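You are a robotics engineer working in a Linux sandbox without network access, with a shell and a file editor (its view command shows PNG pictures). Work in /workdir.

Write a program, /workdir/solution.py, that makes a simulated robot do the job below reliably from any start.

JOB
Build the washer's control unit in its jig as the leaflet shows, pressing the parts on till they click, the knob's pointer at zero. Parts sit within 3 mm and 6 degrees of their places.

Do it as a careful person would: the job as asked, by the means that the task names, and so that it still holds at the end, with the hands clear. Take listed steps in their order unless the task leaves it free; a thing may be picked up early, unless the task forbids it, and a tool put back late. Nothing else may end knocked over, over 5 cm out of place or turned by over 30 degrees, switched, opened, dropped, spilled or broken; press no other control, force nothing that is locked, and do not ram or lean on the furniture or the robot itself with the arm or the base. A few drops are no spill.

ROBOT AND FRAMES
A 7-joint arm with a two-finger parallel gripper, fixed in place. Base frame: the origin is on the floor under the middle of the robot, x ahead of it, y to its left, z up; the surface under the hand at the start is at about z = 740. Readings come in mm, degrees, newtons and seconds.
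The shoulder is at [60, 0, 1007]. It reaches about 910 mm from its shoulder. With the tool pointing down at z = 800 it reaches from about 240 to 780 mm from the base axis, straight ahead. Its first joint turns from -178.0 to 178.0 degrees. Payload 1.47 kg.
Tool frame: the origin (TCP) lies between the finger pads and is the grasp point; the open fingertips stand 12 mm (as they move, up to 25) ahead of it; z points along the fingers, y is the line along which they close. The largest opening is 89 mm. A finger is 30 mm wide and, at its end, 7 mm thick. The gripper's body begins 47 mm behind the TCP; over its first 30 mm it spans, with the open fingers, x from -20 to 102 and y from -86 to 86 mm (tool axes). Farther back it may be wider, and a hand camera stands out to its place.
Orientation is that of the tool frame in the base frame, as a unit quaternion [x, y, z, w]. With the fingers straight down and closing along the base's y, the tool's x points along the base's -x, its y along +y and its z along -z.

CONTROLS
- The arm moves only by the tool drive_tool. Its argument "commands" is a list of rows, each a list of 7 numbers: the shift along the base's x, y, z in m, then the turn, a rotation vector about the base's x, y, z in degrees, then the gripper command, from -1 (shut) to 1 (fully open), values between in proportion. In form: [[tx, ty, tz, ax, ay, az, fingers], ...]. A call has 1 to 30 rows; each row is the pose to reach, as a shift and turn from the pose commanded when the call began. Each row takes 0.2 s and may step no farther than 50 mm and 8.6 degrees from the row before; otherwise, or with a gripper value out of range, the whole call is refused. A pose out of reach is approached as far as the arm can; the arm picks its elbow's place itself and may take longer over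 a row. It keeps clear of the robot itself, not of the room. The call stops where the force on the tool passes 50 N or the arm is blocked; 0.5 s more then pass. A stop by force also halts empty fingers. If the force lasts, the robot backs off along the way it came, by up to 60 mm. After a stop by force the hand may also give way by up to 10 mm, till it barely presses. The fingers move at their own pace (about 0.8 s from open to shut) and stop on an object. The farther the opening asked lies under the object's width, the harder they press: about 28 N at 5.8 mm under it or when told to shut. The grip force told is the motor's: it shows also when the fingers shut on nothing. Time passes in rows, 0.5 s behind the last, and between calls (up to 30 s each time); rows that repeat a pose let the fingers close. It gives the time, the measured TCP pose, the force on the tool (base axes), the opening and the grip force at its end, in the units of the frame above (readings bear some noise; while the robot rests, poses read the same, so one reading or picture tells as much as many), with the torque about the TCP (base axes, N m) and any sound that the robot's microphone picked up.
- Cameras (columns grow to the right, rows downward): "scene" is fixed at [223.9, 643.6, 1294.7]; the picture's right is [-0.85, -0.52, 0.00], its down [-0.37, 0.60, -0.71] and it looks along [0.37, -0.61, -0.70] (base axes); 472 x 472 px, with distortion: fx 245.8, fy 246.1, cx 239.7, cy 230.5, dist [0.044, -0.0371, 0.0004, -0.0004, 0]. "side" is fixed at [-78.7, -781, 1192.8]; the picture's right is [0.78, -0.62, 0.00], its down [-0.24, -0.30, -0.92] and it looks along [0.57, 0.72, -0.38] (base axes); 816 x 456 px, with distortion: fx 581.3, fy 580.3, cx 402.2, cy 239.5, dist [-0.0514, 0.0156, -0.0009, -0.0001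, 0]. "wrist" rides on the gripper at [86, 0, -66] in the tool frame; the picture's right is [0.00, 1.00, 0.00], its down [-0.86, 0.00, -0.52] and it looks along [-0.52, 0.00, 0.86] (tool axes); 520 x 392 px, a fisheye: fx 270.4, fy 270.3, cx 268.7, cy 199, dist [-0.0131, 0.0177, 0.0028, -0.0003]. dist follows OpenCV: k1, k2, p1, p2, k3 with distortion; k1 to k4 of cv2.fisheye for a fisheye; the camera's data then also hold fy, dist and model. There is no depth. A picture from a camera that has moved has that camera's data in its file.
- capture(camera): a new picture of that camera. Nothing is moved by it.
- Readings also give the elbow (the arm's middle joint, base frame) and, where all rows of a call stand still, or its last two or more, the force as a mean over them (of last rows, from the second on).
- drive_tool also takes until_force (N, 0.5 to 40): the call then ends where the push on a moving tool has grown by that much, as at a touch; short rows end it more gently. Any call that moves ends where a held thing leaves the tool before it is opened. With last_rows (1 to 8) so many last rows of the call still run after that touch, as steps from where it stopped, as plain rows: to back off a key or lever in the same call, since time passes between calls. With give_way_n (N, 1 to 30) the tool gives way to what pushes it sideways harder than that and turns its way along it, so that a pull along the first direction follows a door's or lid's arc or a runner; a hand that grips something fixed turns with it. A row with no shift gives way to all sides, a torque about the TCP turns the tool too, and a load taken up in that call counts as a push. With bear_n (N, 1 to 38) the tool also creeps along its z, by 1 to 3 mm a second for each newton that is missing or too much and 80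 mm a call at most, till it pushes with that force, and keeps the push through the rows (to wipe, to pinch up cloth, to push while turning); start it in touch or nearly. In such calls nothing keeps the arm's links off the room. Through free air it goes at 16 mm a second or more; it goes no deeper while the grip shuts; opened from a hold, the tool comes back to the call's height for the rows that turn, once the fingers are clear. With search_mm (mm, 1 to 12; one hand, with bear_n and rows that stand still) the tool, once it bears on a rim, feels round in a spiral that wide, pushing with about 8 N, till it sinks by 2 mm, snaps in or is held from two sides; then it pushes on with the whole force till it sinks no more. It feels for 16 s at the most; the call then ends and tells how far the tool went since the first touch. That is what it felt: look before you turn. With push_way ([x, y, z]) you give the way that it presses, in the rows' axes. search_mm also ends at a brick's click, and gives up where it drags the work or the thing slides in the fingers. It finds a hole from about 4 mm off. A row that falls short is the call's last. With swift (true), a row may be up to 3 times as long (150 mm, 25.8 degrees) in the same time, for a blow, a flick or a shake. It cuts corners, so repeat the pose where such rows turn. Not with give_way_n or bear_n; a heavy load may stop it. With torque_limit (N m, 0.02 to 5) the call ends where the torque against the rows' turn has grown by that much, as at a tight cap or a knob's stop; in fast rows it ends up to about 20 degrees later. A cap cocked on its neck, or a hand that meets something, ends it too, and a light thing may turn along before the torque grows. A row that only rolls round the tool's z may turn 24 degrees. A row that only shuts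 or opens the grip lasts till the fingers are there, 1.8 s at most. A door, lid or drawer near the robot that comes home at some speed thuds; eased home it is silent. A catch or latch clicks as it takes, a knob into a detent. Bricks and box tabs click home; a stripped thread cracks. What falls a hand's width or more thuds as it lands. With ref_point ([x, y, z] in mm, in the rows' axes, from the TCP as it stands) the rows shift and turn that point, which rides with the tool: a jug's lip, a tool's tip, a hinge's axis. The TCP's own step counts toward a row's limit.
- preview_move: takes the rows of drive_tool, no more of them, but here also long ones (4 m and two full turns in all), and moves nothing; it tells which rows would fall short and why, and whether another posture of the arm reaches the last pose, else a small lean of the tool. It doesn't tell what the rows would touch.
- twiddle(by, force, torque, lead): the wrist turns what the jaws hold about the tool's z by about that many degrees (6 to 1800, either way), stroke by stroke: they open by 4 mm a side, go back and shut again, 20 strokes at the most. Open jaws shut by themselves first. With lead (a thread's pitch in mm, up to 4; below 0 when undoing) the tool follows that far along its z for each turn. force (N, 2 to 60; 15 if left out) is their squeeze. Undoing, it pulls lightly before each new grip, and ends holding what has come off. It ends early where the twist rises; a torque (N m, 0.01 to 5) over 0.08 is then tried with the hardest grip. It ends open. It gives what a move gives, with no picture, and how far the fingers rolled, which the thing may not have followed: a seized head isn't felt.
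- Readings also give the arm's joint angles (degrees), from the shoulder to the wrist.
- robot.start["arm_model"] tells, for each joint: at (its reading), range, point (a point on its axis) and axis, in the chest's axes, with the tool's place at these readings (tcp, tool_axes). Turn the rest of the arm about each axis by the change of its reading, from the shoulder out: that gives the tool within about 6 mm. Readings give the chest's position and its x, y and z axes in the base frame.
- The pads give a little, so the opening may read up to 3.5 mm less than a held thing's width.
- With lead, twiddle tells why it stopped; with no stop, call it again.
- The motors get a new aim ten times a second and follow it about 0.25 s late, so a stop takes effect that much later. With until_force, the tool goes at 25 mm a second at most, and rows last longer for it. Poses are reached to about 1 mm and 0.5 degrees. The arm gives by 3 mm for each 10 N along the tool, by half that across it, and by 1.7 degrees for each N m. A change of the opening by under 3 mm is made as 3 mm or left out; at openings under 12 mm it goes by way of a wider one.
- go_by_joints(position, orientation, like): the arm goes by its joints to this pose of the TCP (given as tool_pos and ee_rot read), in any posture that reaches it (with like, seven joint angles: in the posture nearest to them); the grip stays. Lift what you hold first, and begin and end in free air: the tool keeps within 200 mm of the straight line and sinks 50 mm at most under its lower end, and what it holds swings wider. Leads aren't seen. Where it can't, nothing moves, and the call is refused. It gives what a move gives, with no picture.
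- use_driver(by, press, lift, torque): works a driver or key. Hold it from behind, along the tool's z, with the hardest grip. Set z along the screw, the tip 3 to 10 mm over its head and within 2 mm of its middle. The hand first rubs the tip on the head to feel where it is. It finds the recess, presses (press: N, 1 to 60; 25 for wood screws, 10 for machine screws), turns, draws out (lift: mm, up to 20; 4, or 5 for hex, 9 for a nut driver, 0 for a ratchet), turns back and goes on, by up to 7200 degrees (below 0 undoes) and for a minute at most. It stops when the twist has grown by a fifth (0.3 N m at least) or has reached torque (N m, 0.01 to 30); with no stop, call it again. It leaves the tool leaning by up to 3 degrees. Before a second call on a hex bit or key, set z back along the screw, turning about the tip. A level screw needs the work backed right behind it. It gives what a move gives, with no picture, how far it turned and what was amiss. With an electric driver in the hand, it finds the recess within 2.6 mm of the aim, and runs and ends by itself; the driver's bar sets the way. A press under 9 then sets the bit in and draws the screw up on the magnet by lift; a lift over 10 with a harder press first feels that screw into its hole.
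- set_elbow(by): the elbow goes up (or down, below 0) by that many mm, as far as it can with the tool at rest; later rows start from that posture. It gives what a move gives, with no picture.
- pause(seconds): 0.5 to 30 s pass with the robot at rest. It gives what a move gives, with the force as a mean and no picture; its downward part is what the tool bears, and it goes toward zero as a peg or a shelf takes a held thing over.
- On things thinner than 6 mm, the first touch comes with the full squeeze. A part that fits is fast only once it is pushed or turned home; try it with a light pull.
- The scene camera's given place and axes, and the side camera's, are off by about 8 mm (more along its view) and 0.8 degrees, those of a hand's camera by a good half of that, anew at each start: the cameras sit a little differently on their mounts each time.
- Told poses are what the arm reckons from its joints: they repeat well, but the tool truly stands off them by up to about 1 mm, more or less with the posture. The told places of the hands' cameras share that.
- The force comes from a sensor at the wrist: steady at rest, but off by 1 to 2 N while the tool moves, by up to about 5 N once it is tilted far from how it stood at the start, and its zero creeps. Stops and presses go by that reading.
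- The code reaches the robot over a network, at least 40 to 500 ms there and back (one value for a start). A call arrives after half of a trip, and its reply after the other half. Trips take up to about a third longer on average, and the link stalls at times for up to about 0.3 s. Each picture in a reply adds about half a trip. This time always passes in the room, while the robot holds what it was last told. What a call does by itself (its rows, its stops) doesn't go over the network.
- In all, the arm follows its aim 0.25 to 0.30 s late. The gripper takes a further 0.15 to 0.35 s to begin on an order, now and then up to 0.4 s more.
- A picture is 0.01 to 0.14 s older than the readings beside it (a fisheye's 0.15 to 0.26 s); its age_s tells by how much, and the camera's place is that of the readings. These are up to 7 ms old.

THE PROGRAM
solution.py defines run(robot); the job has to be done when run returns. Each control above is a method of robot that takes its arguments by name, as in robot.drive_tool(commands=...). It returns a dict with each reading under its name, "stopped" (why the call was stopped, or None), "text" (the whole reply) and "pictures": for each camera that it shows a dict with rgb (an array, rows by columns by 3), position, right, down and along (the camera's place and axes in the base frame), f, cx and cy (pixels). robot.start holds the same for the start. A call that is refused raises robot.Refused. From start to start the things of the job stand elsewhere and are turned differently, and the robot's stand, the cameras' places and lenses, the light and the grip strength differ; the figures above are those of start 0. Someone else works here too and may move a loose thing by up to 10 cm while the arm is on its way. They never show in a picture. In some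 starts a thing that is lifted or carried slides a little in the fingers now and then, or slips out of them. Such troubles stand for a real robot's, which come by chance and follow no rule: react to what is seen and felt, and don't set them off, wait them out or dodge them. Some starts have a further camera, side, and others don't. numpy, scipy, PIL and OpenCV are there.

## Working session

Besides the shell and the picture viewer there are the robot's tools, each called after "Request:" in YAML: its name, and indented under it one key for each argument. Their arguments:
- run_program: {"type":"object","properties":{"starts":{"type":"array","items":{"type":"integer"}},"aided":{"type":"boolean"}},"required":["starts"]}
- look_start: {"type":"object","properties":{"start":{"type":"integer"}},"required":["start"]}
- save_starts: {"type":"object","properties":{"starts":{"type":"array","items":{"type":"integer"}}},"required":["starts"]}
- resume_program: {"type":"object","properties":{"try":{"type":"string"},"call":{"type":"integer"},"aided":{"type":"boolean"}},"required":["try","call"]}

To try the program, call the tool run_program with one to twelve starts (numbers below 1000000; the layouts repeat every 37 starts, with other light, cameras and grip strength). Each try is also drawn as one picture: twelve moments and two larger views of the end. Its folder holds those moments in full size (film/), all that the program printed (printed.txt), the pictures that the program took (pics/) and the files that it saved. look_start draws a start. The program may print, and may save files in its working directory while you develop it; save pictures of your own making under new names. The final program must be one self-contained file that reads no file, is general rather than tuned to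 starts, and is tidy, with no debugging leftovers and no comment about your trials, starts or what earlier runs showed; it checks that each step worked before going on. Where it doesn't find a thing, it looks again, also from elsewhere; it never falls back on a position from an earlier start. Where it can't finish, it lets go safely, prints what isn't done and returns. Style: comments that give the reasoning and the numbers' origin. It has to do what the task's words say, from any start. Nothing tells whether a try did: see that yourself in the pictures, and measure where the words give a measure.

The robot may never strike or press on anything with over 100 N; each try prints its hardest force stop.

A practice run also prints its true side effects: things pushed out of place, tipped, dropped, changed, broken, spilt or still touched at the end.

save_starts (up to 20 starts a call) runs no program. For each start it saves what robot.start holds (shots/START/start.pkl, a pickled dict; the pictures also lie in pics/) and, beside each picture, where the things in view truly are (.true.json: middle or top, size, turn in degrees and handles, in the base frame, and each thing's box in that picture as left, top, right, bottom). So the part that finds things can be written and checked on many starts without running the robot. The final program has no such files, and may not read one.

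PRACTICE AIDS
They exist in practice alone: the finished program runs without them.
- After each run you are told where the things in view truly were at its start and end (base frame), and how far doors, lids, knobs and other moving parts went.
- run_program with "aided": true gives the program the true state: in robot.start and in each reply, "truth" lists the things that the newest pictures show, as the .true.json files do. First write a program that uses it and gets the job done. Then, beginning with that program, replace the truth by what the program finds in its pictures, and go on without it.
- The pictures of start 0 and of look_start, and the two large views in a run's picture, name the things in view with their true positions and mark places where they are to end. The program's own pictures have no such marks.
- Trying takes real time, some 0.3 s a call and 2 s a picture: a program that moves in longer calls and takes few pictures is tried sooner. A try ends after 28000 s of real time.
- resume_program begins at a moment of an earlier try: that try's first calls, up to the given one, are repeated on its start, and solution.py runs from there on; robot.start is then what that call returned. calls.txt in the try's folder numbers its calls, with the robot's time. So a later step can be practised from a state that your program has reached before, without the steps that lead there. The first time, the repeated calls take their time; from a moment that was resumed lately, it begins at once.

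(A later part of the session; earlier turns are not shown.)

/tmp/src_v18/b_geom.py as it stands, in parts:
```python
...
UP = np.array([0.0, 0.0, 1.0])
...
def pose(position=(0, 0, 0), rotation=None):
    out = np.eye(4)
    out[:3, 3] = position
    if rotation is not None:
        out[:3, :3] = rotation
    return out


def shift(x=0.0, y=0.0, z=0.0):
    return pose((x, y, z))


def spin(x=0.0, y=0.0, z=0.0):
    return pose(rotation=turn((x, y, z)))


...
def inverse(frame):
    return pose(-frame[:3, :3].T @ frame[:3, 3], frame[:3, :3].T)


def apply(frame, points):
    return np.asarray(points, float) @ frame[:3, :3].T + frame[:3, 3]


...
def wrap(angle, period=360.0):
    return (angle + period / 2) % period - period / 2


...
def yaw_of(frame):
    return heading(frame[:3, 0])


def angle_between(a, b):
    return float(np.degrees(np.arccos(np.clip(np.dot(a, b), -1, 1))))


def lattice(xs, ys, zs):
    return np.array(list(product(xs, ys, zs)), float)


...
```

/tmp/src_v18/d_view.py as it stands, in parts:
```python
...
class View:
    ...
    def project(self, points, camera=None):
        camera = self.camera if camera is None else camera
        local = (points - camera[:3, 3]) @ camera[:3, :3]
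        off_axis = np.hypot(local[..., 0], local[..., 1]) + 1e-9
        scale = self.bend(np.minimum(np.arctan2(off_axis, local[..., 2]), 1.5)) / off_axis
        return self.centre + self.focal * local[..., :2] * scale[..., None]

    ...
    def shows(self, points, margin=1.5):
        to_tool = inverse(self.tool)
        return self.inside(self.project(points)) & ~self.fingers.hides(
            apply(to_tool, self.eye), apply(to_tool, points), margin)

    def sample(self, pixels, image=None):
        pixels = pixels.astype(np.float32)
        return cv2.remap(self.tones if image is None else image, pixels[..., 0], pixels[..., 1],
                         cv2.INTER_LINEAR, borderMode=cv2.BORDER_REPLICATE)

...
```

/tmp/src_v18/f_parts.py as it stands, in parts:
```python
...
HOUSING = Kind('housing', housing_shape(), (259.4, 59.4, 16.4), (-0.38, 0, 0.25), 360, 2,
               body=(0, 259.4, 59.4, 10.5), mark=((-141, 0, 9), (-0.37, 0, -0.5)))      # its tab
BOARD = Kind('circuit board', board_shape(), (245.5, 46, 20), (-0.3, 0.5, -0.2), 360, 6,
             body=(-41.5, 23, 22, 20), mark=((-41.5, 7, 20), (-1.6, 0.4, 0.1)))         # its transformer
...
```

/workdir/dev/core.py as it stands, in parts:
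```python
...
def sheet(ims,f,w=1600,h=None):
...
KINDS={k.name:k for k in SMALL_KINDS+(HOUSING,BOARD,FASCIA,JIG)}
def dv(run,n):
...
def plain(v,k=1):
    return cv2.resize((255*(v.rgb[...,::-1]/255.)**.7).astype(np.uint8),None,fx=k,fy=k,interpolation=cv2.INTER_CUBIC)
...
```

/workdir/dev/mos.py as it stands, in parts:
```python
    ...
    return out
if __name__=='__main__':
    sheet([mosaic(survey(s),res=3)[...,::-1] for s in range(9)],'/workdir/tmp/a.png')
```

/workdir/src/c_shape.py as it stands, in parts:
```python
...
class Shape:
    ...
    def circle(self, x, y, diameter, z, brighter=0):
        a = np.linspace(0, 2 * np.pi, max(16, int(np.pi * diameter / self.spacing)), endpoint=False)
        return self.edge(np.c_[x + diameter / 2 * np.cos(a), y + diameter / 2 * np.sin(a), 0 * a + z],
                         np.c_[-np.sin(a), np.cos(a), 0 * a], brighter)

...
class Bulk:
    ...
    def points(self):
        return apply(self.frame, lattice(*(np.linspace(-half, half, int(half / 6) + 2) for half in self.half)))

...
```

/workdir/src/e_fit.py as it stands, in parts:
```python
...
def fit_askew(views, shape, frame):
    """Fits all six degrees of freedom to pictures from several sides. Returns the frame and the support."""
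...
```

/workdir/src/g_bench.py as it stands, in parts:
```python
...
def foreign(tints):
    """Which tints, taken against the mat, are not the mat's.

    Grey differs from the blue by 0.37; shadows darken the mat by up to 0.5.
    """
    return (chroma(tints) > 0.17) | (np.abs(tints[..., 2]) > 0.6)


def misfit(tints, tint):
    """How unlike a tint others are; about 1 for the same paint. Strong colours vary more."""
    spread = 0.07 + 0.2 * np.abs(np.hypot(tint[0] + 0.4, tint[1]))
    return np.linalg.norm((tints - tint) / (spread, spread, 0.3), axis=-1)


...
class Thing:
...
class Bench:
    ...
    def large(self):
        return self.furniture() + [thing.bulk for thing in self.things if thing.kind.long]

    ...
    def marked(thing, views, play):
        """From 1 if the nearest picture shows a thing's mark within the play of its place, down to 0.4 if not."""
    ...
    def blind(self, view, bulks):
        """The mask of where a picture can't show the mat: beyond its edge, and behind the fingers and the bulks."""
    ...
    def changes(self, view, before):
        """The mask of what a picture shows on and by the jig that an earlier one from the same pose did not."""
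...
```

```bash
cd /workdir && sed -n 261,510p src/j_build.py; cat dev/debug.py dev/core.py dev/exp2.py dev/ev.py
```

```text
        return True

    def lay_down(self, released, settled):
        """Sets the held part down on the bench, by touch. Returns it as a loose thing."""
        arm, thing = self.arm, Thing(self.held.kind, settled)
        tool = released @ inverse(self.held.frame)
        if self.travel(shift(z=26) @ tool):
            arm.line(shift(z=-4) @ tool, 4, until_force=4)
            self.say('laid', (arm.tool - tool)[:3, 3], arm.reply['force'], arm.opening)
        self.let_go(self.grasp.opening)
        self.bench.things.append(thing)
        return thing

    def put_back(self):
        """Lays a part that is held upright back on the bench."""
        thing = self.carried()
        level = Thing(thing.kind, flat(*thing.frame[:3, 3], yaw_of(thing.frame)))
        grasp = Grasp(level.frame @ inverse(self.held.frame), self.grasp.width, 'shift')
        place = self.planner.resting_place(level, grasp) or (self.origin, self.origin)
        self.lay_down(*place)

    def let_go(self, opening):
        arm = self.arm
        self.held = arm.load = None
        arm.open_to(opening)
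        arm.stay(1)
        arm.line(arm.aim @ shift(z=-self.planner.APPROACH), 16)

    # ------------------------------------------------------------ fitting

    def carried(self):
        return self.held and Thing(self.held.kind, self.arm.tool @ self.held.frame)

    def refit_base(self, views, base):
        """Measures a long part in the unit anew: it has a millimetre of play. Tells whether it was seen."""
        covers = [(thing.shape, thing.frame) for thing in (*self.unit.values(), self.carried()) if thing and thing is not base]
        fits = [fit(view, base.shape, base.frame, (2.5, 2.5, 0, 0, 0, 0.8), base.frame[:3, :3], covers) for view in views]
        self.say('base', base.kind.name, *[((inverse(self.bench.jig) @ frame)[:2, 3], yaw_of(inverse(self.bench.jig) @ frame), support) for frame, support in fits])
        frames = [frame for frame, support in fits if support > self.SURE]
        if frames:
            mean = np.mean(frames, 0)
            base.frame = flat(*mean[:3, 3], yaw_of(mean))
        return bool(frames)

    def fit_held(self, view, play, start=None):
        """The held part's frame in the tool's as the picture shows it, and the support."""
        start = self.held.frame if start is None else start
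        frame, support = fit(view, self.held.kind.shape, view.tool @ start, play, view.tool[:3, :3])
        self.say('held', (inverse(view.tool) @ frame - self.held.frame)[:3, 3], turn_of(inverse(view.tool) @ frame @ inverse(self.held.frame)), support)
        return inverse(view.tool) @ frame, support

    def measure_held(self, view):
        """Takes note of how the part sits in the fingers now. Tells whether it sits well enough to be fitted."""
        held = self.held
        if held.kind.long:
            frame, support = self.fit_held(view, (2, 0, 2, 0, 1.5, 0), self.fit_held(view, (6, 0, 10, 0, 7, 0))[0])
            change, point = frame @ inverse(held.frame), apply(held.frame, (held.kind.body[0], 0, 0))
            slid, tilt = np.linalg.norm(apply(change, point) - point), np.linalg.norm(turn_of(change))
            # Under 1.5 mm and degrees, the fit is no better than the trust that nothing has slid.
            if support > self.SURE and max(slid, tilt) > 1.5:
                self.say('SLID', slid, tilt)
                held.frame = frame
                return slid < 7 and tilt < 5
        # On a small part, a slide down the fingers looks like one along them.
        frame, support = self.fit_held(view, (5, 1, 0, 0, 0, 10 if held.kind is KNOB else 3 if held.kind.period else 0))
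        along = (frame - held.frame)[0, 3]
        if support < self.SURE or abs(along) > 2.5:
            self.say('SLID?', along, support)
            return False
        # The picture before the grasp and this one are equally good, to 0.5 mm; so they are averaged.
        held.frame = pose(held.frame[:3, 3] + (along / 2, 0, 0), (frame if held.kind is KNOB else held.frame)[:3, :3])
        return True

    def seated(self, seat):
        """The tool's pose with the held part on the seat: fingers across the unit, the camera over its middle."""
        held, kind = self.held.frame, self.held.kind
        turns = np.arange(0, 360, kind.period) if kind.period else [half - yaw_of(inverse(held)) for half in (0, 180)]
        inward = -np.sign(apply(inverse(self.bench.jig), seat[:3, 3])[0] + 5) * seat[:3, 0]
        return max((seat @ spin(z=turned) @ inverse(held) for turned in turns), key=lambda tool: tool[:3, 0] @ inward)

    def press(self, target):
        """Lowers the held part onto its seat and presses it home. Tells whether it is home."""
        arm, catches = self.arm, self.held.kind not in (HOUSING, BOARD)

        def height():
            return arm.tool[2, 3] - target[2, 3]

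        state = lambda name: self.say(name, (inverse(target) @ arm.tool)[:3, 3] * (1, 1, -1), turn_of(inverse(target) @ arm.tool), arm.reply['force'], arm.snapped, arm.opening)
        arm.snapped = False
        arm.sink(target, 18, 4)
        state('touch')
        # Giving way sideways, the part follows its chamfers. It then rests on its catch,
        # 1.3 mm up, or on the rim of its peg or socket, 5 mm up.
        arm.stay(5, bear_n=14, give_way_n=1)
        state('light')
        if height() > 2.8 and not arm.snapped:
            arm.stay(3, bear_n=14, search_mm=4)
            state('search')
        for force, highest in ((28, 6), (37, 2.8), (37, 2.8)):
            if catches and not arm.snapped and height() < highest:
                arm.stay(5, bear_n=force, give_way_n=1)
                state('press')
        arm.relax()
        state('unloaded')
        return arm.snapped if catches else height() < 2.2

    def insert(self, base, x, z, fussy):
        """Sets the held part on its seat and presses it home. Tells whether that worked; if not, it is still held."""
        arm, kind = self.arm, self.held.kind
        for _ in range(2):
            if not self.travel(shift(z=26) @ self.seated(base.frame @ shift(x, 0, z))):
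                return False
            view = self.look()
            if not kind.long:
                self.refit_base([view], base)
            if not self.measure_held(view) and fussy:
                return False
            target = self.seated(base.frame @ shift(x, 0, z))
            if self.press(target):
                self.let_go(arm.opening + 8)
                return True
            arm.line(shift(z=26) @ target, 8)
        return False

    def inspect(self, kind, base, x, z):
        """Tells whether a part has stayed home since the fingers left it; if so, it counts as part of the unit."""
        views, seat = self.view_along(self.bench.jig), base.frame @ shift(x, 0, z)
        if kind.long:
            self.unit[kind] = Thing(kind, seat)
        seen = {each: self.refit_base(views, self.unit[each])
                for each in ((FASCIA,) if FASCIA in self.unit else (HOUSING, BOARD)) if each in self.unit}
        if not kind.long:
            self.say('inspected', *[((inverse(base.frame @ shift(x, 0, z)) @ frame)[:2, 3], yaw_of(inverse(base.frame) @ frame), support) for frame, support in (fit(view, kind.shape, base.frame @ shift(x, 0, z), (3, 3, 0, 0, 0, 10 if kind.period else 0), seat[:3, :3]) for view in views)])
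        # Housing and board only lie in their places; the others' catches are heard to snap in, or to pop out again.
        if not (seen[kind] if kind in (HOUSING, BOARD) else self.arm.snapped):
            self.say('NOTE not home')
            self.unit.pop(kind, None)
            return False
        if not kind.long:
            base.shape = base.shape.joined(kind.shape, x, z)
        self.last_views = views
        return True

    # ------------------------------------------------------------ after a slip

    def recover(self, kind, point):
        """Finds a part that left the fingers over the point, and lays it on the mat if it lies on anything else."""
        self.held = self.arm.load = None
        self.tumbled.add(kind)
        self.rise()
        self.arm.stay(3)
        for attempt in range(6):
            if not kind.long:
                self.look_round(kind, point)
            footprint = self.bench.footprint(kind, self.view_along(self.bench.jig), self.last_views)
            self.say('footprint', None if footprint is None else (apply(inverse(self.bench.jig), footprint.mean(0)), len(footprint)))
            thing, grasps = self.stray_long(kind, footprint, point) if kind.long else self.stray_small(kind, footprint)
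            self.say('stray', thing, grasps[:1], thing and thing.frame[2])
            if not grasps:
                return
            # Each failure is answered with another grasp.
            grasp, point = grasps[3 * attempt % len(grasps)], thing.middle
            self.arm.open_to(grasp.opening)
            if self.travel(self.planner.raised(grasp.tool)) and self.grip(thing, grasp):
                self.arm.line(shift(z=30) @ grasp.tool, 5, until_force=8)
                return self.put_back()

    def solids(self):
        return [solid for thing in (*self.unit.values(), *self.bench.things) for solid in thing.solids]

    def stray_small(self, kind, footprint):
        """A stand-in for a small part on the jig, whose pose is unknown, and grasps of it."""
        if footprint is None:
            return None, []
        middle = footprint.mean(0)
        grasps = self.planner.fishing(footprint, range(0, 360, 15), max(self.bench.level + 2, middle[2] - 12), self.solids())
        return Thing(kind, pose(middle - 12 * UP)), grasps

    def stray_long(self, kind, footprint, point):
        """A long part and grasps of it, unless it lies flat on the mat."""
        bench, views = self.bench, self.view_round(point)
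        if footprint is not None and len(footprint) > 500:
            (x, y), (length, width), yaw = cv2.minAreaRect(np.float32(footprint[:, :2]))
            frame = flat(x, y, 0, yaw + 90 * (width > length))
        else:
            frame = Plan(views, point, 320, bench.level + 8, bench.large()).strip(kind)[0]
        thing = bench.find_askew(kind, frame, self.view_along(frame) + views)
        if thing is None:
            return None, []
        if thing.points[:, 2].max() < bench.level + kind.points[:, 2].max() + 4:
            thing.frame = flat(*thing.frame[:2, 3], bench.level, yaw_of(thing.frame))
            bench.things.append(thing)
            return thing, []
        x, length, width, height = kind.body
        foot = apply(thing.frame, lattice((x - 15, x + 15), (-width / 2, width / 2), (0,)))
        yaw = yaw_of(thing.frame)
        grasps = self.planner.fishing(foot + height / 2 * thing.frame[:3, 2], (yaw, yaw + 180),
                                      foot[:, 2].mean() + kind.tips, self.solids())
        # The pads will take out its roll, but not its pitch.
        thing.frame = flat(*thing.frame[:3, 3], yaw) @ spin(y=-np.degrees(np.arcsin(thing.frame[2, 0])))
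        return thing, grasps

    # ------------------------------------------------------------ the steps

    def build(self, step):
        kind, onto, x, z = step
        base, lost_at = self.unit[onto], None
        for attempt in range(8):
            try:
                if lost_at is not None:
                    self.recover(kind, lost_at)
                self.fetch(kind)
                self.origin, lost_at = self.carried().frame, None
                # A part that looks out of place is taken anew; if it keeps looking so, it is tried all the same.
                if not self.insert(base, x, z, fussy=attempt % 3 < 2):
                    self.put_back()
                    self.tumbled.add(kind)
                elif self.inspect(kind, base, x, z):
                    return
                else:
                    lost_at = apply(base.frame, (x, 0, z))
            except Dropped:
                lost_at, self.held = self.carried().middle, None
                self.say('DROPPED', lost_at, apply(inverse(self.bench.jig), lost_at))
        raise Stuck(f'the {kind.name} did not go home')

    def withdraw(self):
        """Leaves nothing in the hand, and the hand clear of everything."""
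        try:
            if self.held:
                self.put_back()
        except Dropped:
            self.held = None
        self.rise()


def run(robot):
    builder, done = Builder(robot), 0
    try:
        builder.survey()
        for step in STEPS:
            builder.build(step)
            done += 1
    except (Stuck, robot.Refused) as trouble:
        print(f'Stopped: {trouble}. Not fitted:', ', '.join(step[0].name for step in STEPS[done:]))
    builder.withdraw()


# ---- development only
import pickle as _pk, time as _time
np.set_printoptions(precision=2, suppress=True, linewidth=200)
_LOG = open('log.txt', 'w'); _VIEWS = []
def _fmt(w):
    if isinstance(w, (float, np.floating)): return f'{w:.2f}'
    if isinstance(w, Thing): return f'<{w.kind.name} {w.frame[:2,3].round(1)} {yaw_of(w.frame @ spin(y=0 if w.upright else -90)):.0f} {"" if w.upright else "LYING "}b={w.belief:.2f}>'
    if isinstance(w, Grasp): return f'<{w.use} yaw {heading(w.tool[:3,1])-90:.0f} lean {np.degrees(np.arcsin(w.tool[2,0])):.0f}/{np.degrees(np.arcsin(w.tool[2,1])):.0f}>'
    if isinstance(w, np.ndarray) and w.shape == (4, 4): return f'[{w[:3,3].round(1)}]'
    if isinstance(w, (tuple, list)): return '(' + ' '.join(_fmt(x) for x in w) + ')'
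    return str(w)
def _say(self, *words):
    print(f'{self.arm.reply["clock"]:6.1f} c{self.arm.calls} v{len(_VIEWS)-1}', *map(_fmt, words), file=_LOG, flush=True)
Builder.say = _say
Arm.calls = 0
_note, _look, _build, _run = Arm.note, Arm.look, Builder.build, run
_T0 = _time.time()
def _n(self, reply):
    self.calls += 1
    if _time.process_time() > 400 or _time.time() - _T0 > 2400:
        print('WATCHDOG', _time.process_time(), _time.time() - _T0, file=_LOG, flush=True); raise SystemExit('watchdog')
    heard = [l for l in reply['text'].splitlines() if l.startswith('heard') and 'snap' not in l]
    if heard or reply['stopped'] and 'changed by as much' not in reply['stopped']:
        print(f'{reply["clock"]:6.1f} c{self.calls} !!', reply['stopped'], heard, reply['grip_width'], file=_LOG, flush=True)
    return _note(self, reply)
def _l(self):
    self.calls += 1
    reply = self.robot.capture(camera='wrist'); picture = reply['pictures']['wrist']
    b = _B[0]
    if b.held and reply.get('truth'):
        c = b.carried(); mid = apply(c.frame, (-9.5 if c.kind is HOUSING else 0, 0, c.kind.size[2] / 2))
        T = reply['truth']; T = T['things'] if isinstance(T, dict) else T
        t = min(T, key=lambda t: np.linalg.norm(np.array(t['centre']) - mid)) if T else None
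        if t and np.linalg.norm(np.array(t['centre']) - mid) < 30:
            b.say('   truth in tool', t['name'], (np.array(t['centre']) - mid) @ self.tool[:3, :3], wrap(t.get('yaw', 0) - yaw_of(c.frame), c.kind.period or 1), t.get('tilt'))
    _VIEWS.append(dict(pic=picture, tool=self.tool, w=self.opening, mount=self.mount, level=b.bench.level, mat=b.bench.mat, truth=reply.get('truth'), leaflet=b.bench.leaflet, edge=b.bench.edge, done=list(_DONE),
                       held=b.held and (b.held.kind.name, b.held.frame.copy()), unit=[(t.kind.name, t.frame.copy()) for t in b.unit.values()],
                       things=[(t.kind.name, t.frame.copy()) for t in b.bench.things]))
    _pk.dump(_VIEWS[-1], open(f'v{len(_VIEWS)-1:03d}.pkl', 'wb'))
    return View(picture, self.tool, self.opening, self.mount)
def _b(self, step):
    self.say('=====', step[0].name, step[2])
    _build(self, step); _DONE.append(STEPS.index(step))
_DONE = []
_B = []
_init = Builder.__init__
def _i(self, robot):
    _init(self, robot); _B.append(self)
Arm.note, Arm.look, Builder.build, Builder.__init__ = _n, _l, _b, _i
def run(robot):
    _go = robot.go_by_joints
    def go(**k):
        try: return _go(**k)
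        except robot.Refused as e:
            _B[0].say('!! REFUSED', e, np.array(k['position']), np.array(k['like']), _B[0].arm.joints); raise
    robot.go_by_joints = go
    t = _time.time()
    _run(robot)
    _B[0].say('END', _time.time() - t, _time.process_time())
try:
    import resource as _res
    _res.setrlimit(_res.RLIMIT_CPU, (520, 530))
except Exception as _e:
    print('no rlimit', _e, file=_LOG)
import glob,pickle,sys,os,json,time
for _f in sorted(glob.glob('/workdir/src/[a-y]_*.py')): exec(compile(open(_f).read(),_f,'exec'))
np.set_printoptions(precision=2,suppress=True,linewidth=170)
def loadview(f,mount=np.eye(4)):
    d=pickle.load(open(f,'rb'))
    return View(d['pic'],pose(d['tool_pos'],Rotation.from_quat(d['ee_rot']).as_matrix()),d['w'],mount)
def draw(v,es,frames,k=4,pad=15,full=False):
    px=np.vstack([e.pixels for e in es if len(e.pixels)])
    lo=np.maximum(px.min(0).astype(int)-pad,0); hi=np.minimum(px.max(0).astype(int)+pad,v.rgb.shape[1::-1])
    if full: lo=np.zeros(2,int); hi=np.array(v.rgb.shape[1::-1])
    im=(255*(v.rgb[lo[1]:hi[1],lo[0]:hi[0],::-1]/255.)**.65).astype(np.uint8)
    im=cv2.resize(im,None,fx=k,fy=k,interpolation=cv2.INTER_CUBIC)
    for e,f in zip(es,frames):
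        if not len(e.points): continue
        for p,s in zip(v.project(apply(f,e.points)),e.support(f)):
            q=((p-lo+.5)*k-.5).round().astype(int); cv2.circle(im,tuple(q.tolist()),1,(0,int(255*s),int(255*(1-s))),-1)
    return im
def sheet(ims,f,w=1600,h=None):
    if h: ims=[cv2.resize(i,(max(1,int(i.shape[1]*h/i.shape[0])),h),interpolation=cv2.INTER_AREA) for i in ims]
    rows=[[]]
    for i in ims:
        if rows[-1] and sum(j.shape[1] for j in rows[-1])+i.shape[1]>w: rows.append([])
        rows[-1].append(i)
    W=max(sum(j.shape[1] for j in r) for r in rows); out=[]
    for r in rows:
        H=max(j.shape[0] for j in r); a=np.zeros((H,W,3),np.uint8); x=0
        for j in r: a[:j.shape[0],x:x+j.shape[1]]=j; x+=j.shape[1]
        out.append(a)
    cv2.imwrite(f,np.vstack(out))
def survey(s,mount=np.eye(4)):
    f=sorted(glob.glob(f'/workdir/runs/*_start{s}/survey.pkl'))[0]
    return [View(d['pic'],pose(d['tool_pos'],Rotation.from_quat(d['ee_rot']).as_matrix()),d['w'],mount) for d in pickle.load(open(f,'rb'))]
def truth(s):
    T=[]
    for f in sorted(glob.glob(f'/workdir/shots/{s}/pics/*.true.json')):
        for t in json.load(open(f))['things']:
            if not any(u['name']==t['name'] and u['centre']==t['centre'] for u in T): T.append(t)
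    return T
KINDS={k.name:k for k in SMALL_KINDS+(HOUSING,BOARD,FASCIA,JIG)}
def dv(run,n):
    d=pickle.load(open(f'/workdir/runs/{run}/v{n:03d}.pkl','rb')); v=View(d['pic'],d['tool'],d['w'],d['mount']); v.d=d
    v.unit=[Thing(KINDS[a],b) for a,b in d['unit']]; v.things=[Thing(KINDS[a],b) for a,b in d['things']]
    v.held=d['held'] and Thing(KINDS[d['held'][0]],d['tool']@d['held'][1])
    v.bench=Bench(d['level']); v.bench.mat=d['mat']; v.bench.edge=np.array([[1,0,-3e3]])
    if d['mat'] is not None: v.bench.balance(v)
    for i in d.get('done',[]):
        k,o,x,z=STEPS[i]
        if not k.long:
            t=[t for t in v.unit if t.kind is o][0]; t.shape=t.shape.joined(k.shape,x,z)
    v.bench.jig=v.unit[0].frame if v.unit else None; v.bench.leaflet=d.get('leaflet'); v.bench.things=v.things
    if d.get('edge') is not None: v.bench.edge=d['edge'] if d['edge'].ndim==2 else ConvexHull(d['edge'][:,0]).equations
    v.covers=lambda but:[(t.shape,t.frame) for t in v.unit+[v.held] if t and t is not but]
    return v
def plain(v,k=1):
    return cv2.resize((255*(v.rgb[...,::-1]/255.)**.7).astype(np.uint8),None,fx=k,fy=k,interpolation=cv2.INTER_CUBIC)
def crop(v,p,r=35,k=6):
    c=v.project(np.array(p,float)).round().astype(int); im=cv2.copyMakeBorder(plain(v),r,r,r,r,0)
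    return cv2.resize(im[c[1]:c[1]+2*r,c[0]:c[0]+2*r],None,fx=k,fy=k,interpolation=cv2.INTER_CUBIC)


# ---- experiment: let parts fall over the jig
_insert = Builder.insert
_RNG = []
def _tr(b, kind, tag):
    r = b.arm.robot.capture(camera='scene'); b.arm.calls += 1; T = r.get('truth') or []; T = T['things'] if isinstance(T, dict) else T
    for t in T:
        if kind.name.split()[-1] in t['name'] and ('cap' not in kind.name.split() or kind.name.split()[0] in t['name']):
            p = apply(inverse(b.bench.jig), t['centre'])
            b.say(tag, t['name'], p, 'yaw', wrap(t.get('yaw', 0) - yaw_of(b.bench.jig)), 'tilt', t['tilt'])
def _ins(self, base, x, z, fussy):
    if not _RNG:
        seed = int(abs(self.bench.jig[0, 3] * 1000)); _RNG.extend([np.random.default_rng(seed), set()])
    rng, seen = _RNG; kind, arm = self.held.kind, self.arm
    if (kind, x) not in seen and rng.random() < (P_LONG if kind.long else P_SMALL):
        seen.add((kind, x))
        target = self.seated(base.frame @ shift(x, 0, z)); mode = rng.choice(3, p=(.2, .35, .45))
        if mode == 0:
            self.travel(shift(z=26) @ target); v = np.zeros(3); w = 0
        elif mode == 1:
            self.travel(shift(*rng.uniform(-6, 6, 2), rng.uniform(40, 110)) @ target); v = np.zeros(3); w = 0
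        else:
            away = (arm.tool[:3, 3] - target[:3, 3]) * (1, 1, 0); away /= np.linalg.norm(away)
            v = -away * rng.uniform(5, 25); w = rng.uniform(-3, 3) * kind.long
            self.travel(shift(*(away * rng.uniform(10, 150 if kind.long else 70) - 5 * v)) @ self.planner.raised(target) @ spin(z=rng.uniform(-25, 25)))
        rows = [[*(k * v / 1000), 0, 0, k * w, -1 if k < 2 else 1] for k in range(1, 8)]
        self.say('LET FALL', mode); arm.load = None
        arm.note(arm.robot.drive_tool(commands=[[float(x) for x in r] for r in rows])); arm.aim = arm.tool; arm.open_to(89)
        arm.line(arm.aim @ shift(z=-30)); arm.stay(5); _tr(self, kind, 'TRUTH')
        raise Dropped
    seen.add((kind, x))
    return _insert(self, base, x, z, fussy)
Builder.insert = _ins
P_LONG, P_SMALL = .6, .35
"""Prints the unusual lines of logs."""
import sys,re,glob
import numpy as np
for run in sorted(sum((glob.glob(f'/workdir/runs/{a}') for a in sys.argv[1:]),[])):
    L=open(run+'/log.txt').read().splitlines(); print('##',run.split('/')[-1],L[-1][:60]); part=''; last=None; n=0
    for l in L:
        show=False
        if '=====' in l: part=l.split('===== ')[1]; continue
        if any(k in l for k in ('!!','DROP','looked round','descent','search','SLID','NOTE')): show=True
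        if 'truth in tool' in l:
            v=np.array(re.search(r'\[(.*?)\]',l).group(1).split(),float); show=np.abs(v).max()>1.6
        if ' seen ' in l and 'None' in l.split('>')[0]: show=True
        if ' refitted ' in l and float(re.search(r'b=([\d.]+)',l).group(1))<.5: show=True
        if ' base ' in l and float(l.split()[-1])<.45: show=True
        if ' touch ' in l:
            v=np.array(re.search(r'\[(.*?)\]',l).group(1).split(),float); show=v[2]>(11 if 'knob' in part else 7 if 'housing' in part else 3.6)
        if ' stock ' in l and int(l.split()[4])!=18 and not part: print('   stock',l.split()[4])
        if show:
            n+=1
            if n<14: print('  ',part[:9],'|',re.sub(r'\s+',' ',l)[:150])
```

```bash
cd /workdir && cp -r src /tmp/src_v19 && for r in runs/019_*; do echo "## $r"; grep -nE "LET FALL|TRUTH|footprint|stray|=====" $r/log.txt | awk '/=====/{h=$0; next} {if(h){print h; h=""} print}' | grep -A7 -E "===== (housing|circuit|fascia)" | grep -vE "^--" | cut -c1-170 | head -24; done
```

```text
## runs/019_start14
17: 137.6 c85 v22 ===== circuit board 0
23: 154.6 c95 v24 LET FALL 2
24: 160.1 c99 v24 TRUTH circuit board [-128.19    1.28   35.7 ] yaw 25.97 tilt 13
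26: 170.6 c106 v26 footprint ([-70.02  20.83   6.  ] 3795)
27: 188.8 c118 v30 stray <circuit board [533.3 160.7] -64 b=0.42> (<fish yaw -244 lean 0/0>) [  0.18   0.     0.98 779.33]
30: 220.5 c132 v32 footprint ([-78.39  22.06   6.  ] 3428)
31: 238.9 c144 v36 stray <circuit board [532.  171.8] 117 b=0.43> (<fish yaw -63 lean 0/0>) [ -0.18   0.     0.98 775.6 ]
35: 270.8 c159 v38 footprint ([-83.77   2.92  68.  ] 156)
## runs/019_start15
17: 125.8 c86 v22 ===== circuit board 0
23: 142.3 c96 v24 LET FALL 2
24: 147.4 c100 v24 TRUTH circuit board [-146.9   -13.21   32.59] yaw 18.96 tilt 11
26: 158.7 c107 v26 footprint ([-85.18   8.24   6.  ] 3058)
27: 175.6 c119 v30 stray <circuit board [463.8  72.3] -72 b=0.35> (<fish yaw -252 lean 0/0>) [ -0.11   0.     0.99 768.99]
30: 205.4 c133 v32 footprint ([-85.4   8.2   6. ] 3081)
31: 222.2 c145 v36 stray <circuit board [461.8  80.8] 109 b=0.41> (<fish yaw -71 lean 0/0>) [ -0.08   0.     1.   766.51]
81: 423.3 c258 v54 ===== display module 0
173: 838.0 c507 v105 ===== fascia 0
179: 854.4 c517 v107 LET FALL 1
181: 860.1 c521 v107 TRUTH fascia [-3.89 -0.31 47.59] yaw -0.04 tilt 3
183: 869.4 c528 v109 footprint ([-1.4  -8.69  6.  ] 7573)
184: 886.3 c540 v113 stray <fascia [446.8  -7.5] -89 b=0.37> (<fish yaw -89 lean 0/0>) [  0.05   0.     1.   768.73]
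237:1068.7 c650 v130 ===== red cap -114
240:1086.3 c659 v131 LET FALL 1
242:1092.3 c663 v131 TRUTH red button cap [-159.89  -12.21    5.59] yaw -113.04 tilt 0
## runs/019_start16
3:  89.0 c62 v17 ===== housing 0
9: 105.0 c72 v19 LET FALL 0
10: 110.6 c76 v19 TRUTH unit housing [-9.29  0.19 18.99] yaw -0.10 tilt 0
12: 120.9 c84 v21 footprint ([0.27 0.95 6.  ] 5353)
13: 137.1 c96 v25 stray <housing [454.6  91.2] -90 b=0.62> (<fish yaw 90 lean 0/0>) [  0.     0.     1.   751.39]
29: 199.8 c133 v30 ===== circuit board 0
35: 214.9 c143 v32 LET FALL 2
36: 219.8 c147 v32 TRUTH circuit board [-57.16  76.28  14.99] yaw -5.10 tilt 9
38: 229.1 c154 v34 footprint ([-37.74 105.28   6.  ] 6972)
39: 245.3 c166 v38 stray <circuit board [566.4 130.1] -94 b=0.38> (<fish yaw 86 lean 0/0>) [ -0.05   0.     1.   759.78]
42: 270.9 c180 v40 footprint ([-36.83 105.19   6.  ] 7012)
43: 286.6 c192 v44 stray None () None
## runs/019_start17
3: 106.7 c62 v17 ===== housing 0
9: 126.3 c72 v19 LET FALL 1
10: 132.7 c76 v19 TRUTH unit housing [19.09 -1.81 23.89] yaw 5.09 tilt 2
12: 145.1 c84 v21 footprint ([25.51 -2.21  6.  ] 5993)
13: 165.4 c96 v25 stray <housing [504.3  61.6] -85 b=0.54> (<fish yaw -265 lean 0/0>) [  0.03   0.     1.   756.57]
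29: 239.5 c133 v30 ===== circuit board 0
35: 258.0 c143 v32 LET FALL 2
36: 263.7 c147 v32 TRUTH circuit board [-137.94   12.93   34.89] yaw 3.09 tilt 12
38: 274.9 c154 v34 footprint ([-77.26  16.2    6.  ] 3150)
39: 295.1 c166 v38 stray None () None
## runs/019_start18
## runs/019_start19
17: 121.6 c86 v22 ===== circuit board 0
25: 146.0 c101 v26 footprint None
26: 152.8 c107 v28 stray <circuit board [695.5 407.1] -76 b=0.88> () [  0.    0.    1.  740.2]
47: 209.4 c145 v35 ===== capacitor -109
50: 224.0 c154 v36 LET FALL 2
52: 229.0 c158 v36 TRUTH purple capacitor [-66.94 122.35   7.8 ] yaw 165.83 tilt 90
55: 246.5 c171 v40 footprint None
56: 246.5 c171 v40 stray None () None
318:1803.9 c1161 v279 ===== fascia 0
324:1821.0 c1171 v281 LET FALL 0
325:1826.5 c1175 v281 TRUTH fascia [ 0.71  0.15 36.8 ] yaw -0.17 tilt 0
327:1836.8 c1183 v283 footprint ([ 2.1  -8.88  6.  ] 7280)
328:1853.1 c1195 v287 stray <fascia [429.   91.8] -90 b=0.42> (<fish yaw 90 lean 0/0>) [ -0.05   0.     1.   760.22]
331:1880.5 c1210 v289 footprint ([ 1.96 -9.09  6.  ] 7212)
332:1896.4 c1222 v293 stray <fascia [429.1  89.8] -90 b=0.46> (<fish yaw -270 lean 0/0>) [  0.03   0.     1.   761.59]
335:1923.0 c1237 v295 footprint ([  2.04 -10.39   6.  ] 7245)
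## runs/019_start20
3:  91.1 c63 v17 ===== housing 0
9: 109.6 c73 v19 LET FALL 2
10: 114.6 c77 v19 TRUTH unit housing [-137.82  -70.13   17.8 ] yaw -8.68 tilt 22
12: 124.0 c84 v21 footprint ([-69.79 -84.48   6.  ] 5035)
13: 139.6 c96 v25 stray None () None
## runs/019_start21
```

```bash
cd /workdir && cat > /tmp/show.py <<'E'
exec(open('/workdir/dev/core.py').read())
ims=[]
for run,n in (('019_start14',25),('019_start16',33),('019_start20',20),('019_start15',108)):
    for k in (0,1,2,4):
        v=dv(run,n+k); ims.append(plain(v))
sheet(ims,'/tmp/a.png',w=1700,h=320)
E
timeout 100 python3 /tmp/show.py
```

```text
(no output)
```

View /tmp/a.png

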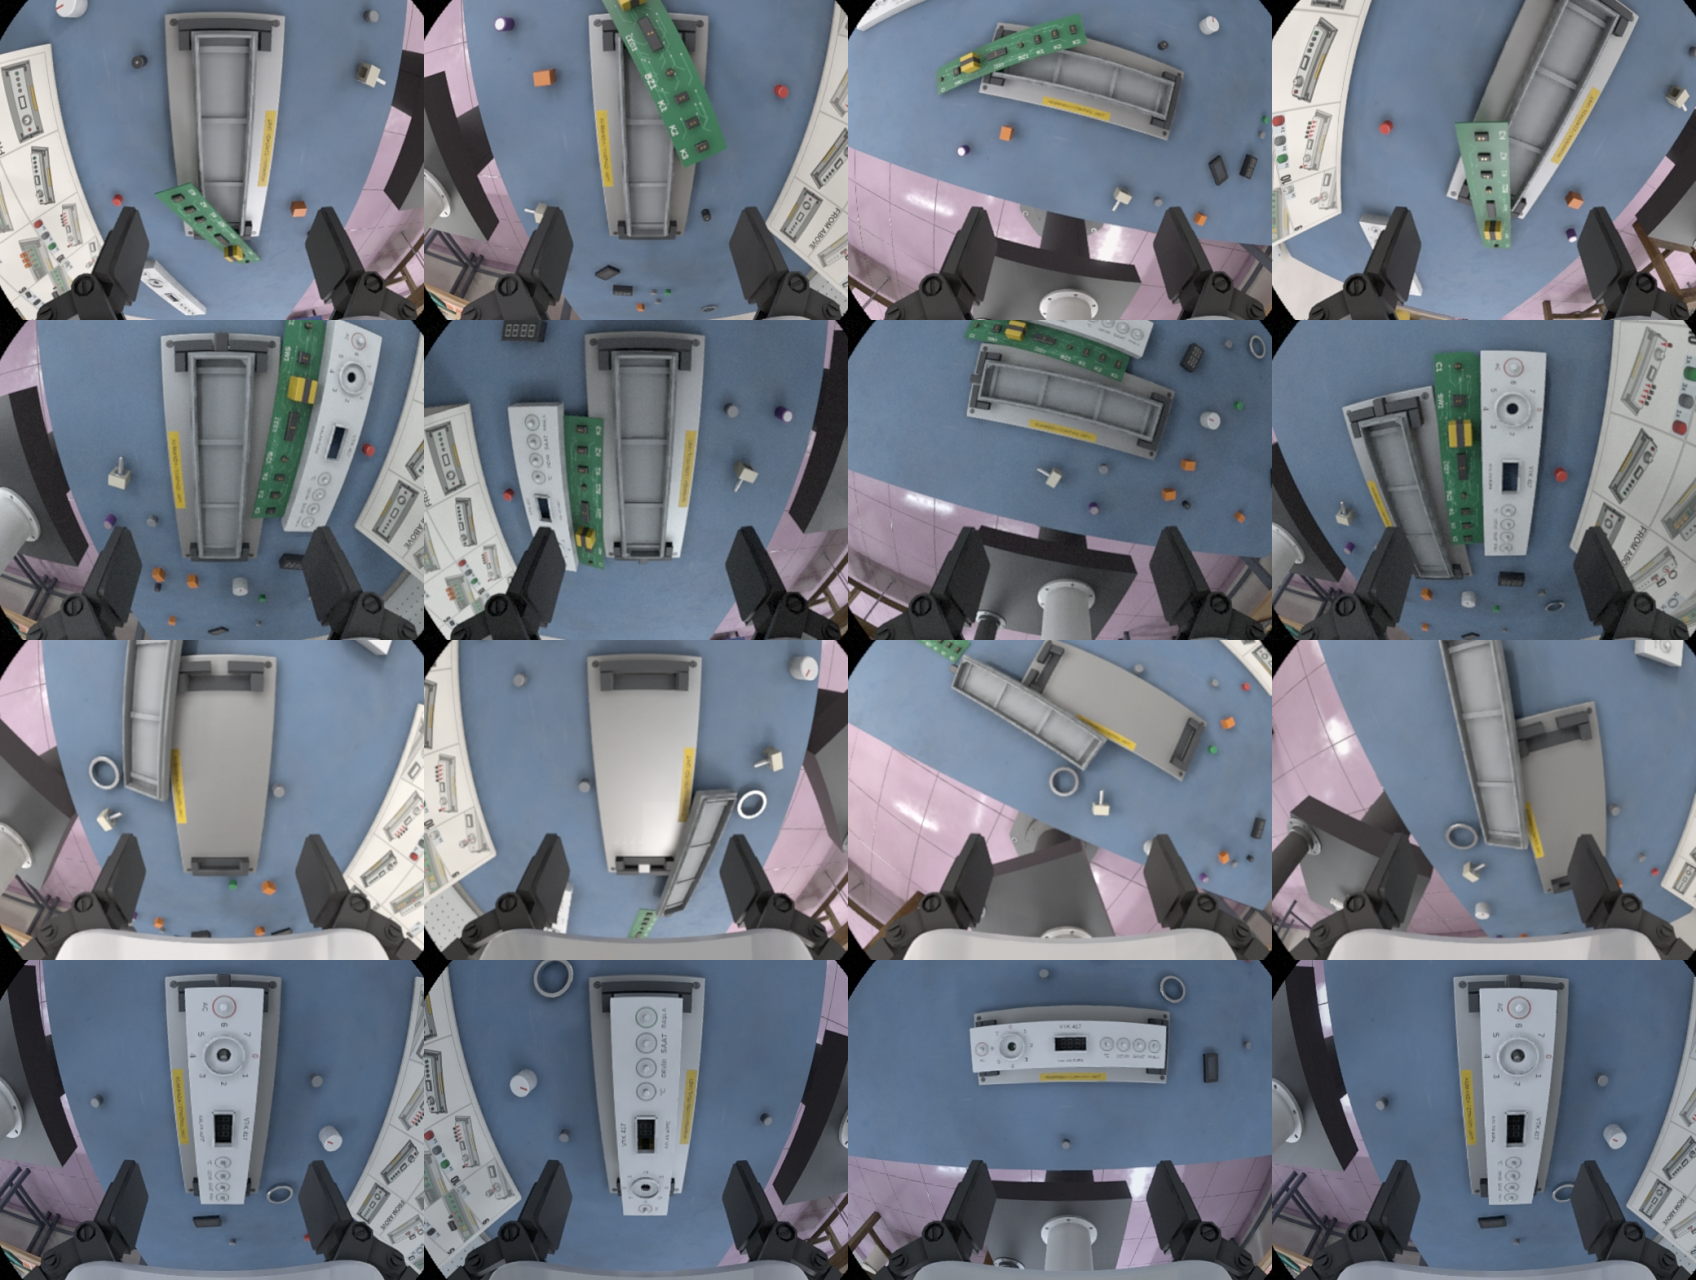

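```bash
cd /workdir && cat > dev/t_long.py <<'E'
"""Offline check of the search for a fallen long part."""
exec(open('/workdir/dev/core.py').read())
import re
def cases(pattern):
    for run in sorted(glob.glob('/workdir/runs/'+pattern)):
        L=open(run+'/log.txt').read().splitlines(); run=run.split('/')[-1]; before=None; part=None
        for i,l in enumerate(L):
            n=int(re.search(r' v(-?\d+)',l).group(1)) if re.search(r' v(-?\d+)',l) else None
            if '=====' in l: before=n; part=l.split('===== ')[1].rsplit(' ',1)[0]
            if ' TRUTH ' in l and KINDS[part].long:
                p=np.array(re.search(r'\[(.*?)\]',l).group(1).split(),float); yaw=float(l.split('yaw')[1].split()[0]); tilt=float(l.split()[-1])
                yield run,KINDS[part],before,n+1,p,yaw,tilt
def evidence(bench,kind,view,before=None):
    new=~bench.blind(view,bench.large())
    if before is not None: new|=bench.changes(view,before)
    like=np.exp(-0.1*misfit(view.tints,kind.tint)**2)
    return np.float32(np.where(foreign(view.tints),like-1+1.3*new,-1))
def cover(kind,views,maps,point,level,rng=np.random.default_rng(0)):
    length,width,_=kind.size
    top=lattice(np.linspace(-.48,.48,24)*length,np.linspace(-.42,.42,5)*width,(kind.body[3] if kind is not BOARD else 2,))
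    def score(S):
        R=Rotation.from_euler('xyz',S[:,3:],degrees=True).as_matrix()
        P=top@R.transpose(0,2,1)+S[:,None,:3]
        total=0
        for v,m in zip(views,maps):
            ray=v.eye-P; d=np.linalg.norm(ray,axis=-1)
            px=v.project(P); seen=v.shows(P.reshape(-1,3)).reshape(d.shape)
            area=np.abs((ray*R[:,None,:,2]).sum(-1))/d**3
            total=total+(v.sample(px,m)*seen*np.sqrt(area)).mean(1)
        return total*200
    S=np.r_[point[:2],level+25,0,0,0]+rng.uniform(-1,1,(3000,6))*(130,130,25,10,6,90)
    for k in range(10):
        best=S[np.argsort(-score(S))[:30]]
        S=np.vstack([best,best.repeat(20,0)+rng.normal(size=(600,6))*np.array([20,20,10,8,4,6])*0.75**k])
        S[:,2]=np.clip(S[:,2],level,level+60); S[:,3]=np.clip(S[:,3],-35,35)
    s=best.mean(0)
    return pose(s[:3],Rotation.from_euler('xyz',s[3:],degrees=True).as_matrix()),score(best[:1])[0]
if __name__=='__main__':
  ims=[]
  for run,kind,b,n,p,yaw,tilt in cases(sys.argv[1]):
    V=[dv(run,n+k) for k in range(6)]; B=[dv(run,b-1),dv(run,b)]; bench=V[0].bench
    B.sort(key=lambda x:np.linalg.norm(x.eye-V[0].eye))
    t=time.time()
    maps=[evidence(bench,kind,v,bf) for v,bf in zip(V[:4],B+[None,None])]
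    point=apply(bench.jig,p+(50,-40,0))
    f,sc=cover(kind,V[:4],maps,point,bench.level)
    def rep(f):
        g=inverse(bench.jig)@f
        if abs(wrap(yaw_of(g)-yaw))>90: g=g@spin(z=180)
        return f'{apply(g,(-9.5*(kind is HOUSING),0,kind.size[2]/2))-p} dyaw {wrap(yaw_of(g)-yaw):.1f} tilt {angle_between(g[:3,2],UP):.0f}/{tilt:.0f}'
    print(run,kind.name,rep(f),f'{sc:.2f} {time.time()-t:.1f}s')
    out=[]
    for turned,dz in product((0,180),(0,-8,8)):
        g,s=fit_askew(V,kind.shape,shift(z=dz)@f@spin(z=turned)); out.append((s*bench.marked(Thing(kind,g),V,3),s,g))
    out.sort(key=lambda o:-o[0]); print('     ',rep(out[0][2]),np.array([o[1] for o in out]),f'{time.time()-t:.1f}s')
    for v,m in list(zip(V,maps))[:3]:
        im=cv2.cvtColor(np.uint8((m+1)*110),cv2.COLOR_GRAY2BGR)
        for q in v.project(apply(f,kind.points[::3])): cv2.circle(im,tuple(int(x) for x in q),1,(0,0,255),-1)
        ims.append(im)
  sheet(ims,'/tmp/a.png',w=1750,h=215)
E
timeout 500 python3 dev/t_long.py '019_*'
```

```text
019_start14 circuit board [ 2.63 -0.49 -0.47] dyaw 1.0 tilt 12/13 1.41 2.8s
      [-0.54 -0.77  0.83] dyaw 0.2 tilt 13/13 [0.84 0.84 0.84 0.63 0.63 0.63] 5.7s
019_start15 circuit board [ 4.02 -2.71  0.35] dyaw 0.2 tilt 12/11 1.40 3.1s
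      [0.35 0.32 0.39] dyaw 0.2 tilt 11/11 [0.84 0.84 0.84 0.64 0.64 0.64] 6.2s
019_start15 fascia [ 3.29  2.83 -0.34] dyaw 0.3 tilt 7/3 1.94 3.0s
      [0.03 0.77 0.58] dyaw 0.1 tilt 3/3 [0.8  0.8  0.8  0.59 0.59 0.59] 6.1s
019_start16 housing [ -4.13  -1.85 -10.56] dyaw 0.5 tilt 9/0 1.42 2.9s
      [-0.45 -0.82 -1.86] dyaw 0.2 tilt 3/0 [0.55 0.53 0.49 0.48 0.4  0.4 ] 6.9s
019_start16 circuit board [ 1.61 -3.1  -3.25] dyaw -0.0 tilt 30/9 1.75 3.0s
      [-0.33 -0.55 -0.22] dyaw -0.2 tilt 9/9 [0.83 0.83 0.61 0.62 0.57 0.44] 5.6s
019_start17 housing [-1.53  2.99  4.12] dyaw -7.0 tilt 3/2 1.41 3.0s
      [-0.37  0.37  0.43] dyaw -0.3 tilt 2/2 [0.55 0.55 0.54 0.53 0.53 0.53] 7.2s
019_start17 circuit board [ 4.4  -3.38  0.96] dyaw -0.7 tilt 13/12 1.40 3.0s
      [ 0.42  0.06 -0.36] dyaw -0.5 tilt 12/12 [0.77 0.77 0.77 0.57 0.57 0.57] 5.7s
019_start19 fascia [ 3.34 -0.07  1.11] dyaw -12.3 tilt 2/0 1.91 3.0s
      [-1.42 -9.82 -0.13] dyaw -8.3 tilt 6/0 [0.29 0.27 0.26 0.27 0.27 0.23] 6.1s
019_start20 housing [ 2.22 -0.6  -7.38] dyaw -0.2 tilt 3/22 2.29 2.9s
      [ 0.19  2.38 -2.76] dyaw 0.1 tilt 8/22 [0.52 0.51 0.51 0.5  0.5  0.5 ] 6.3s
```

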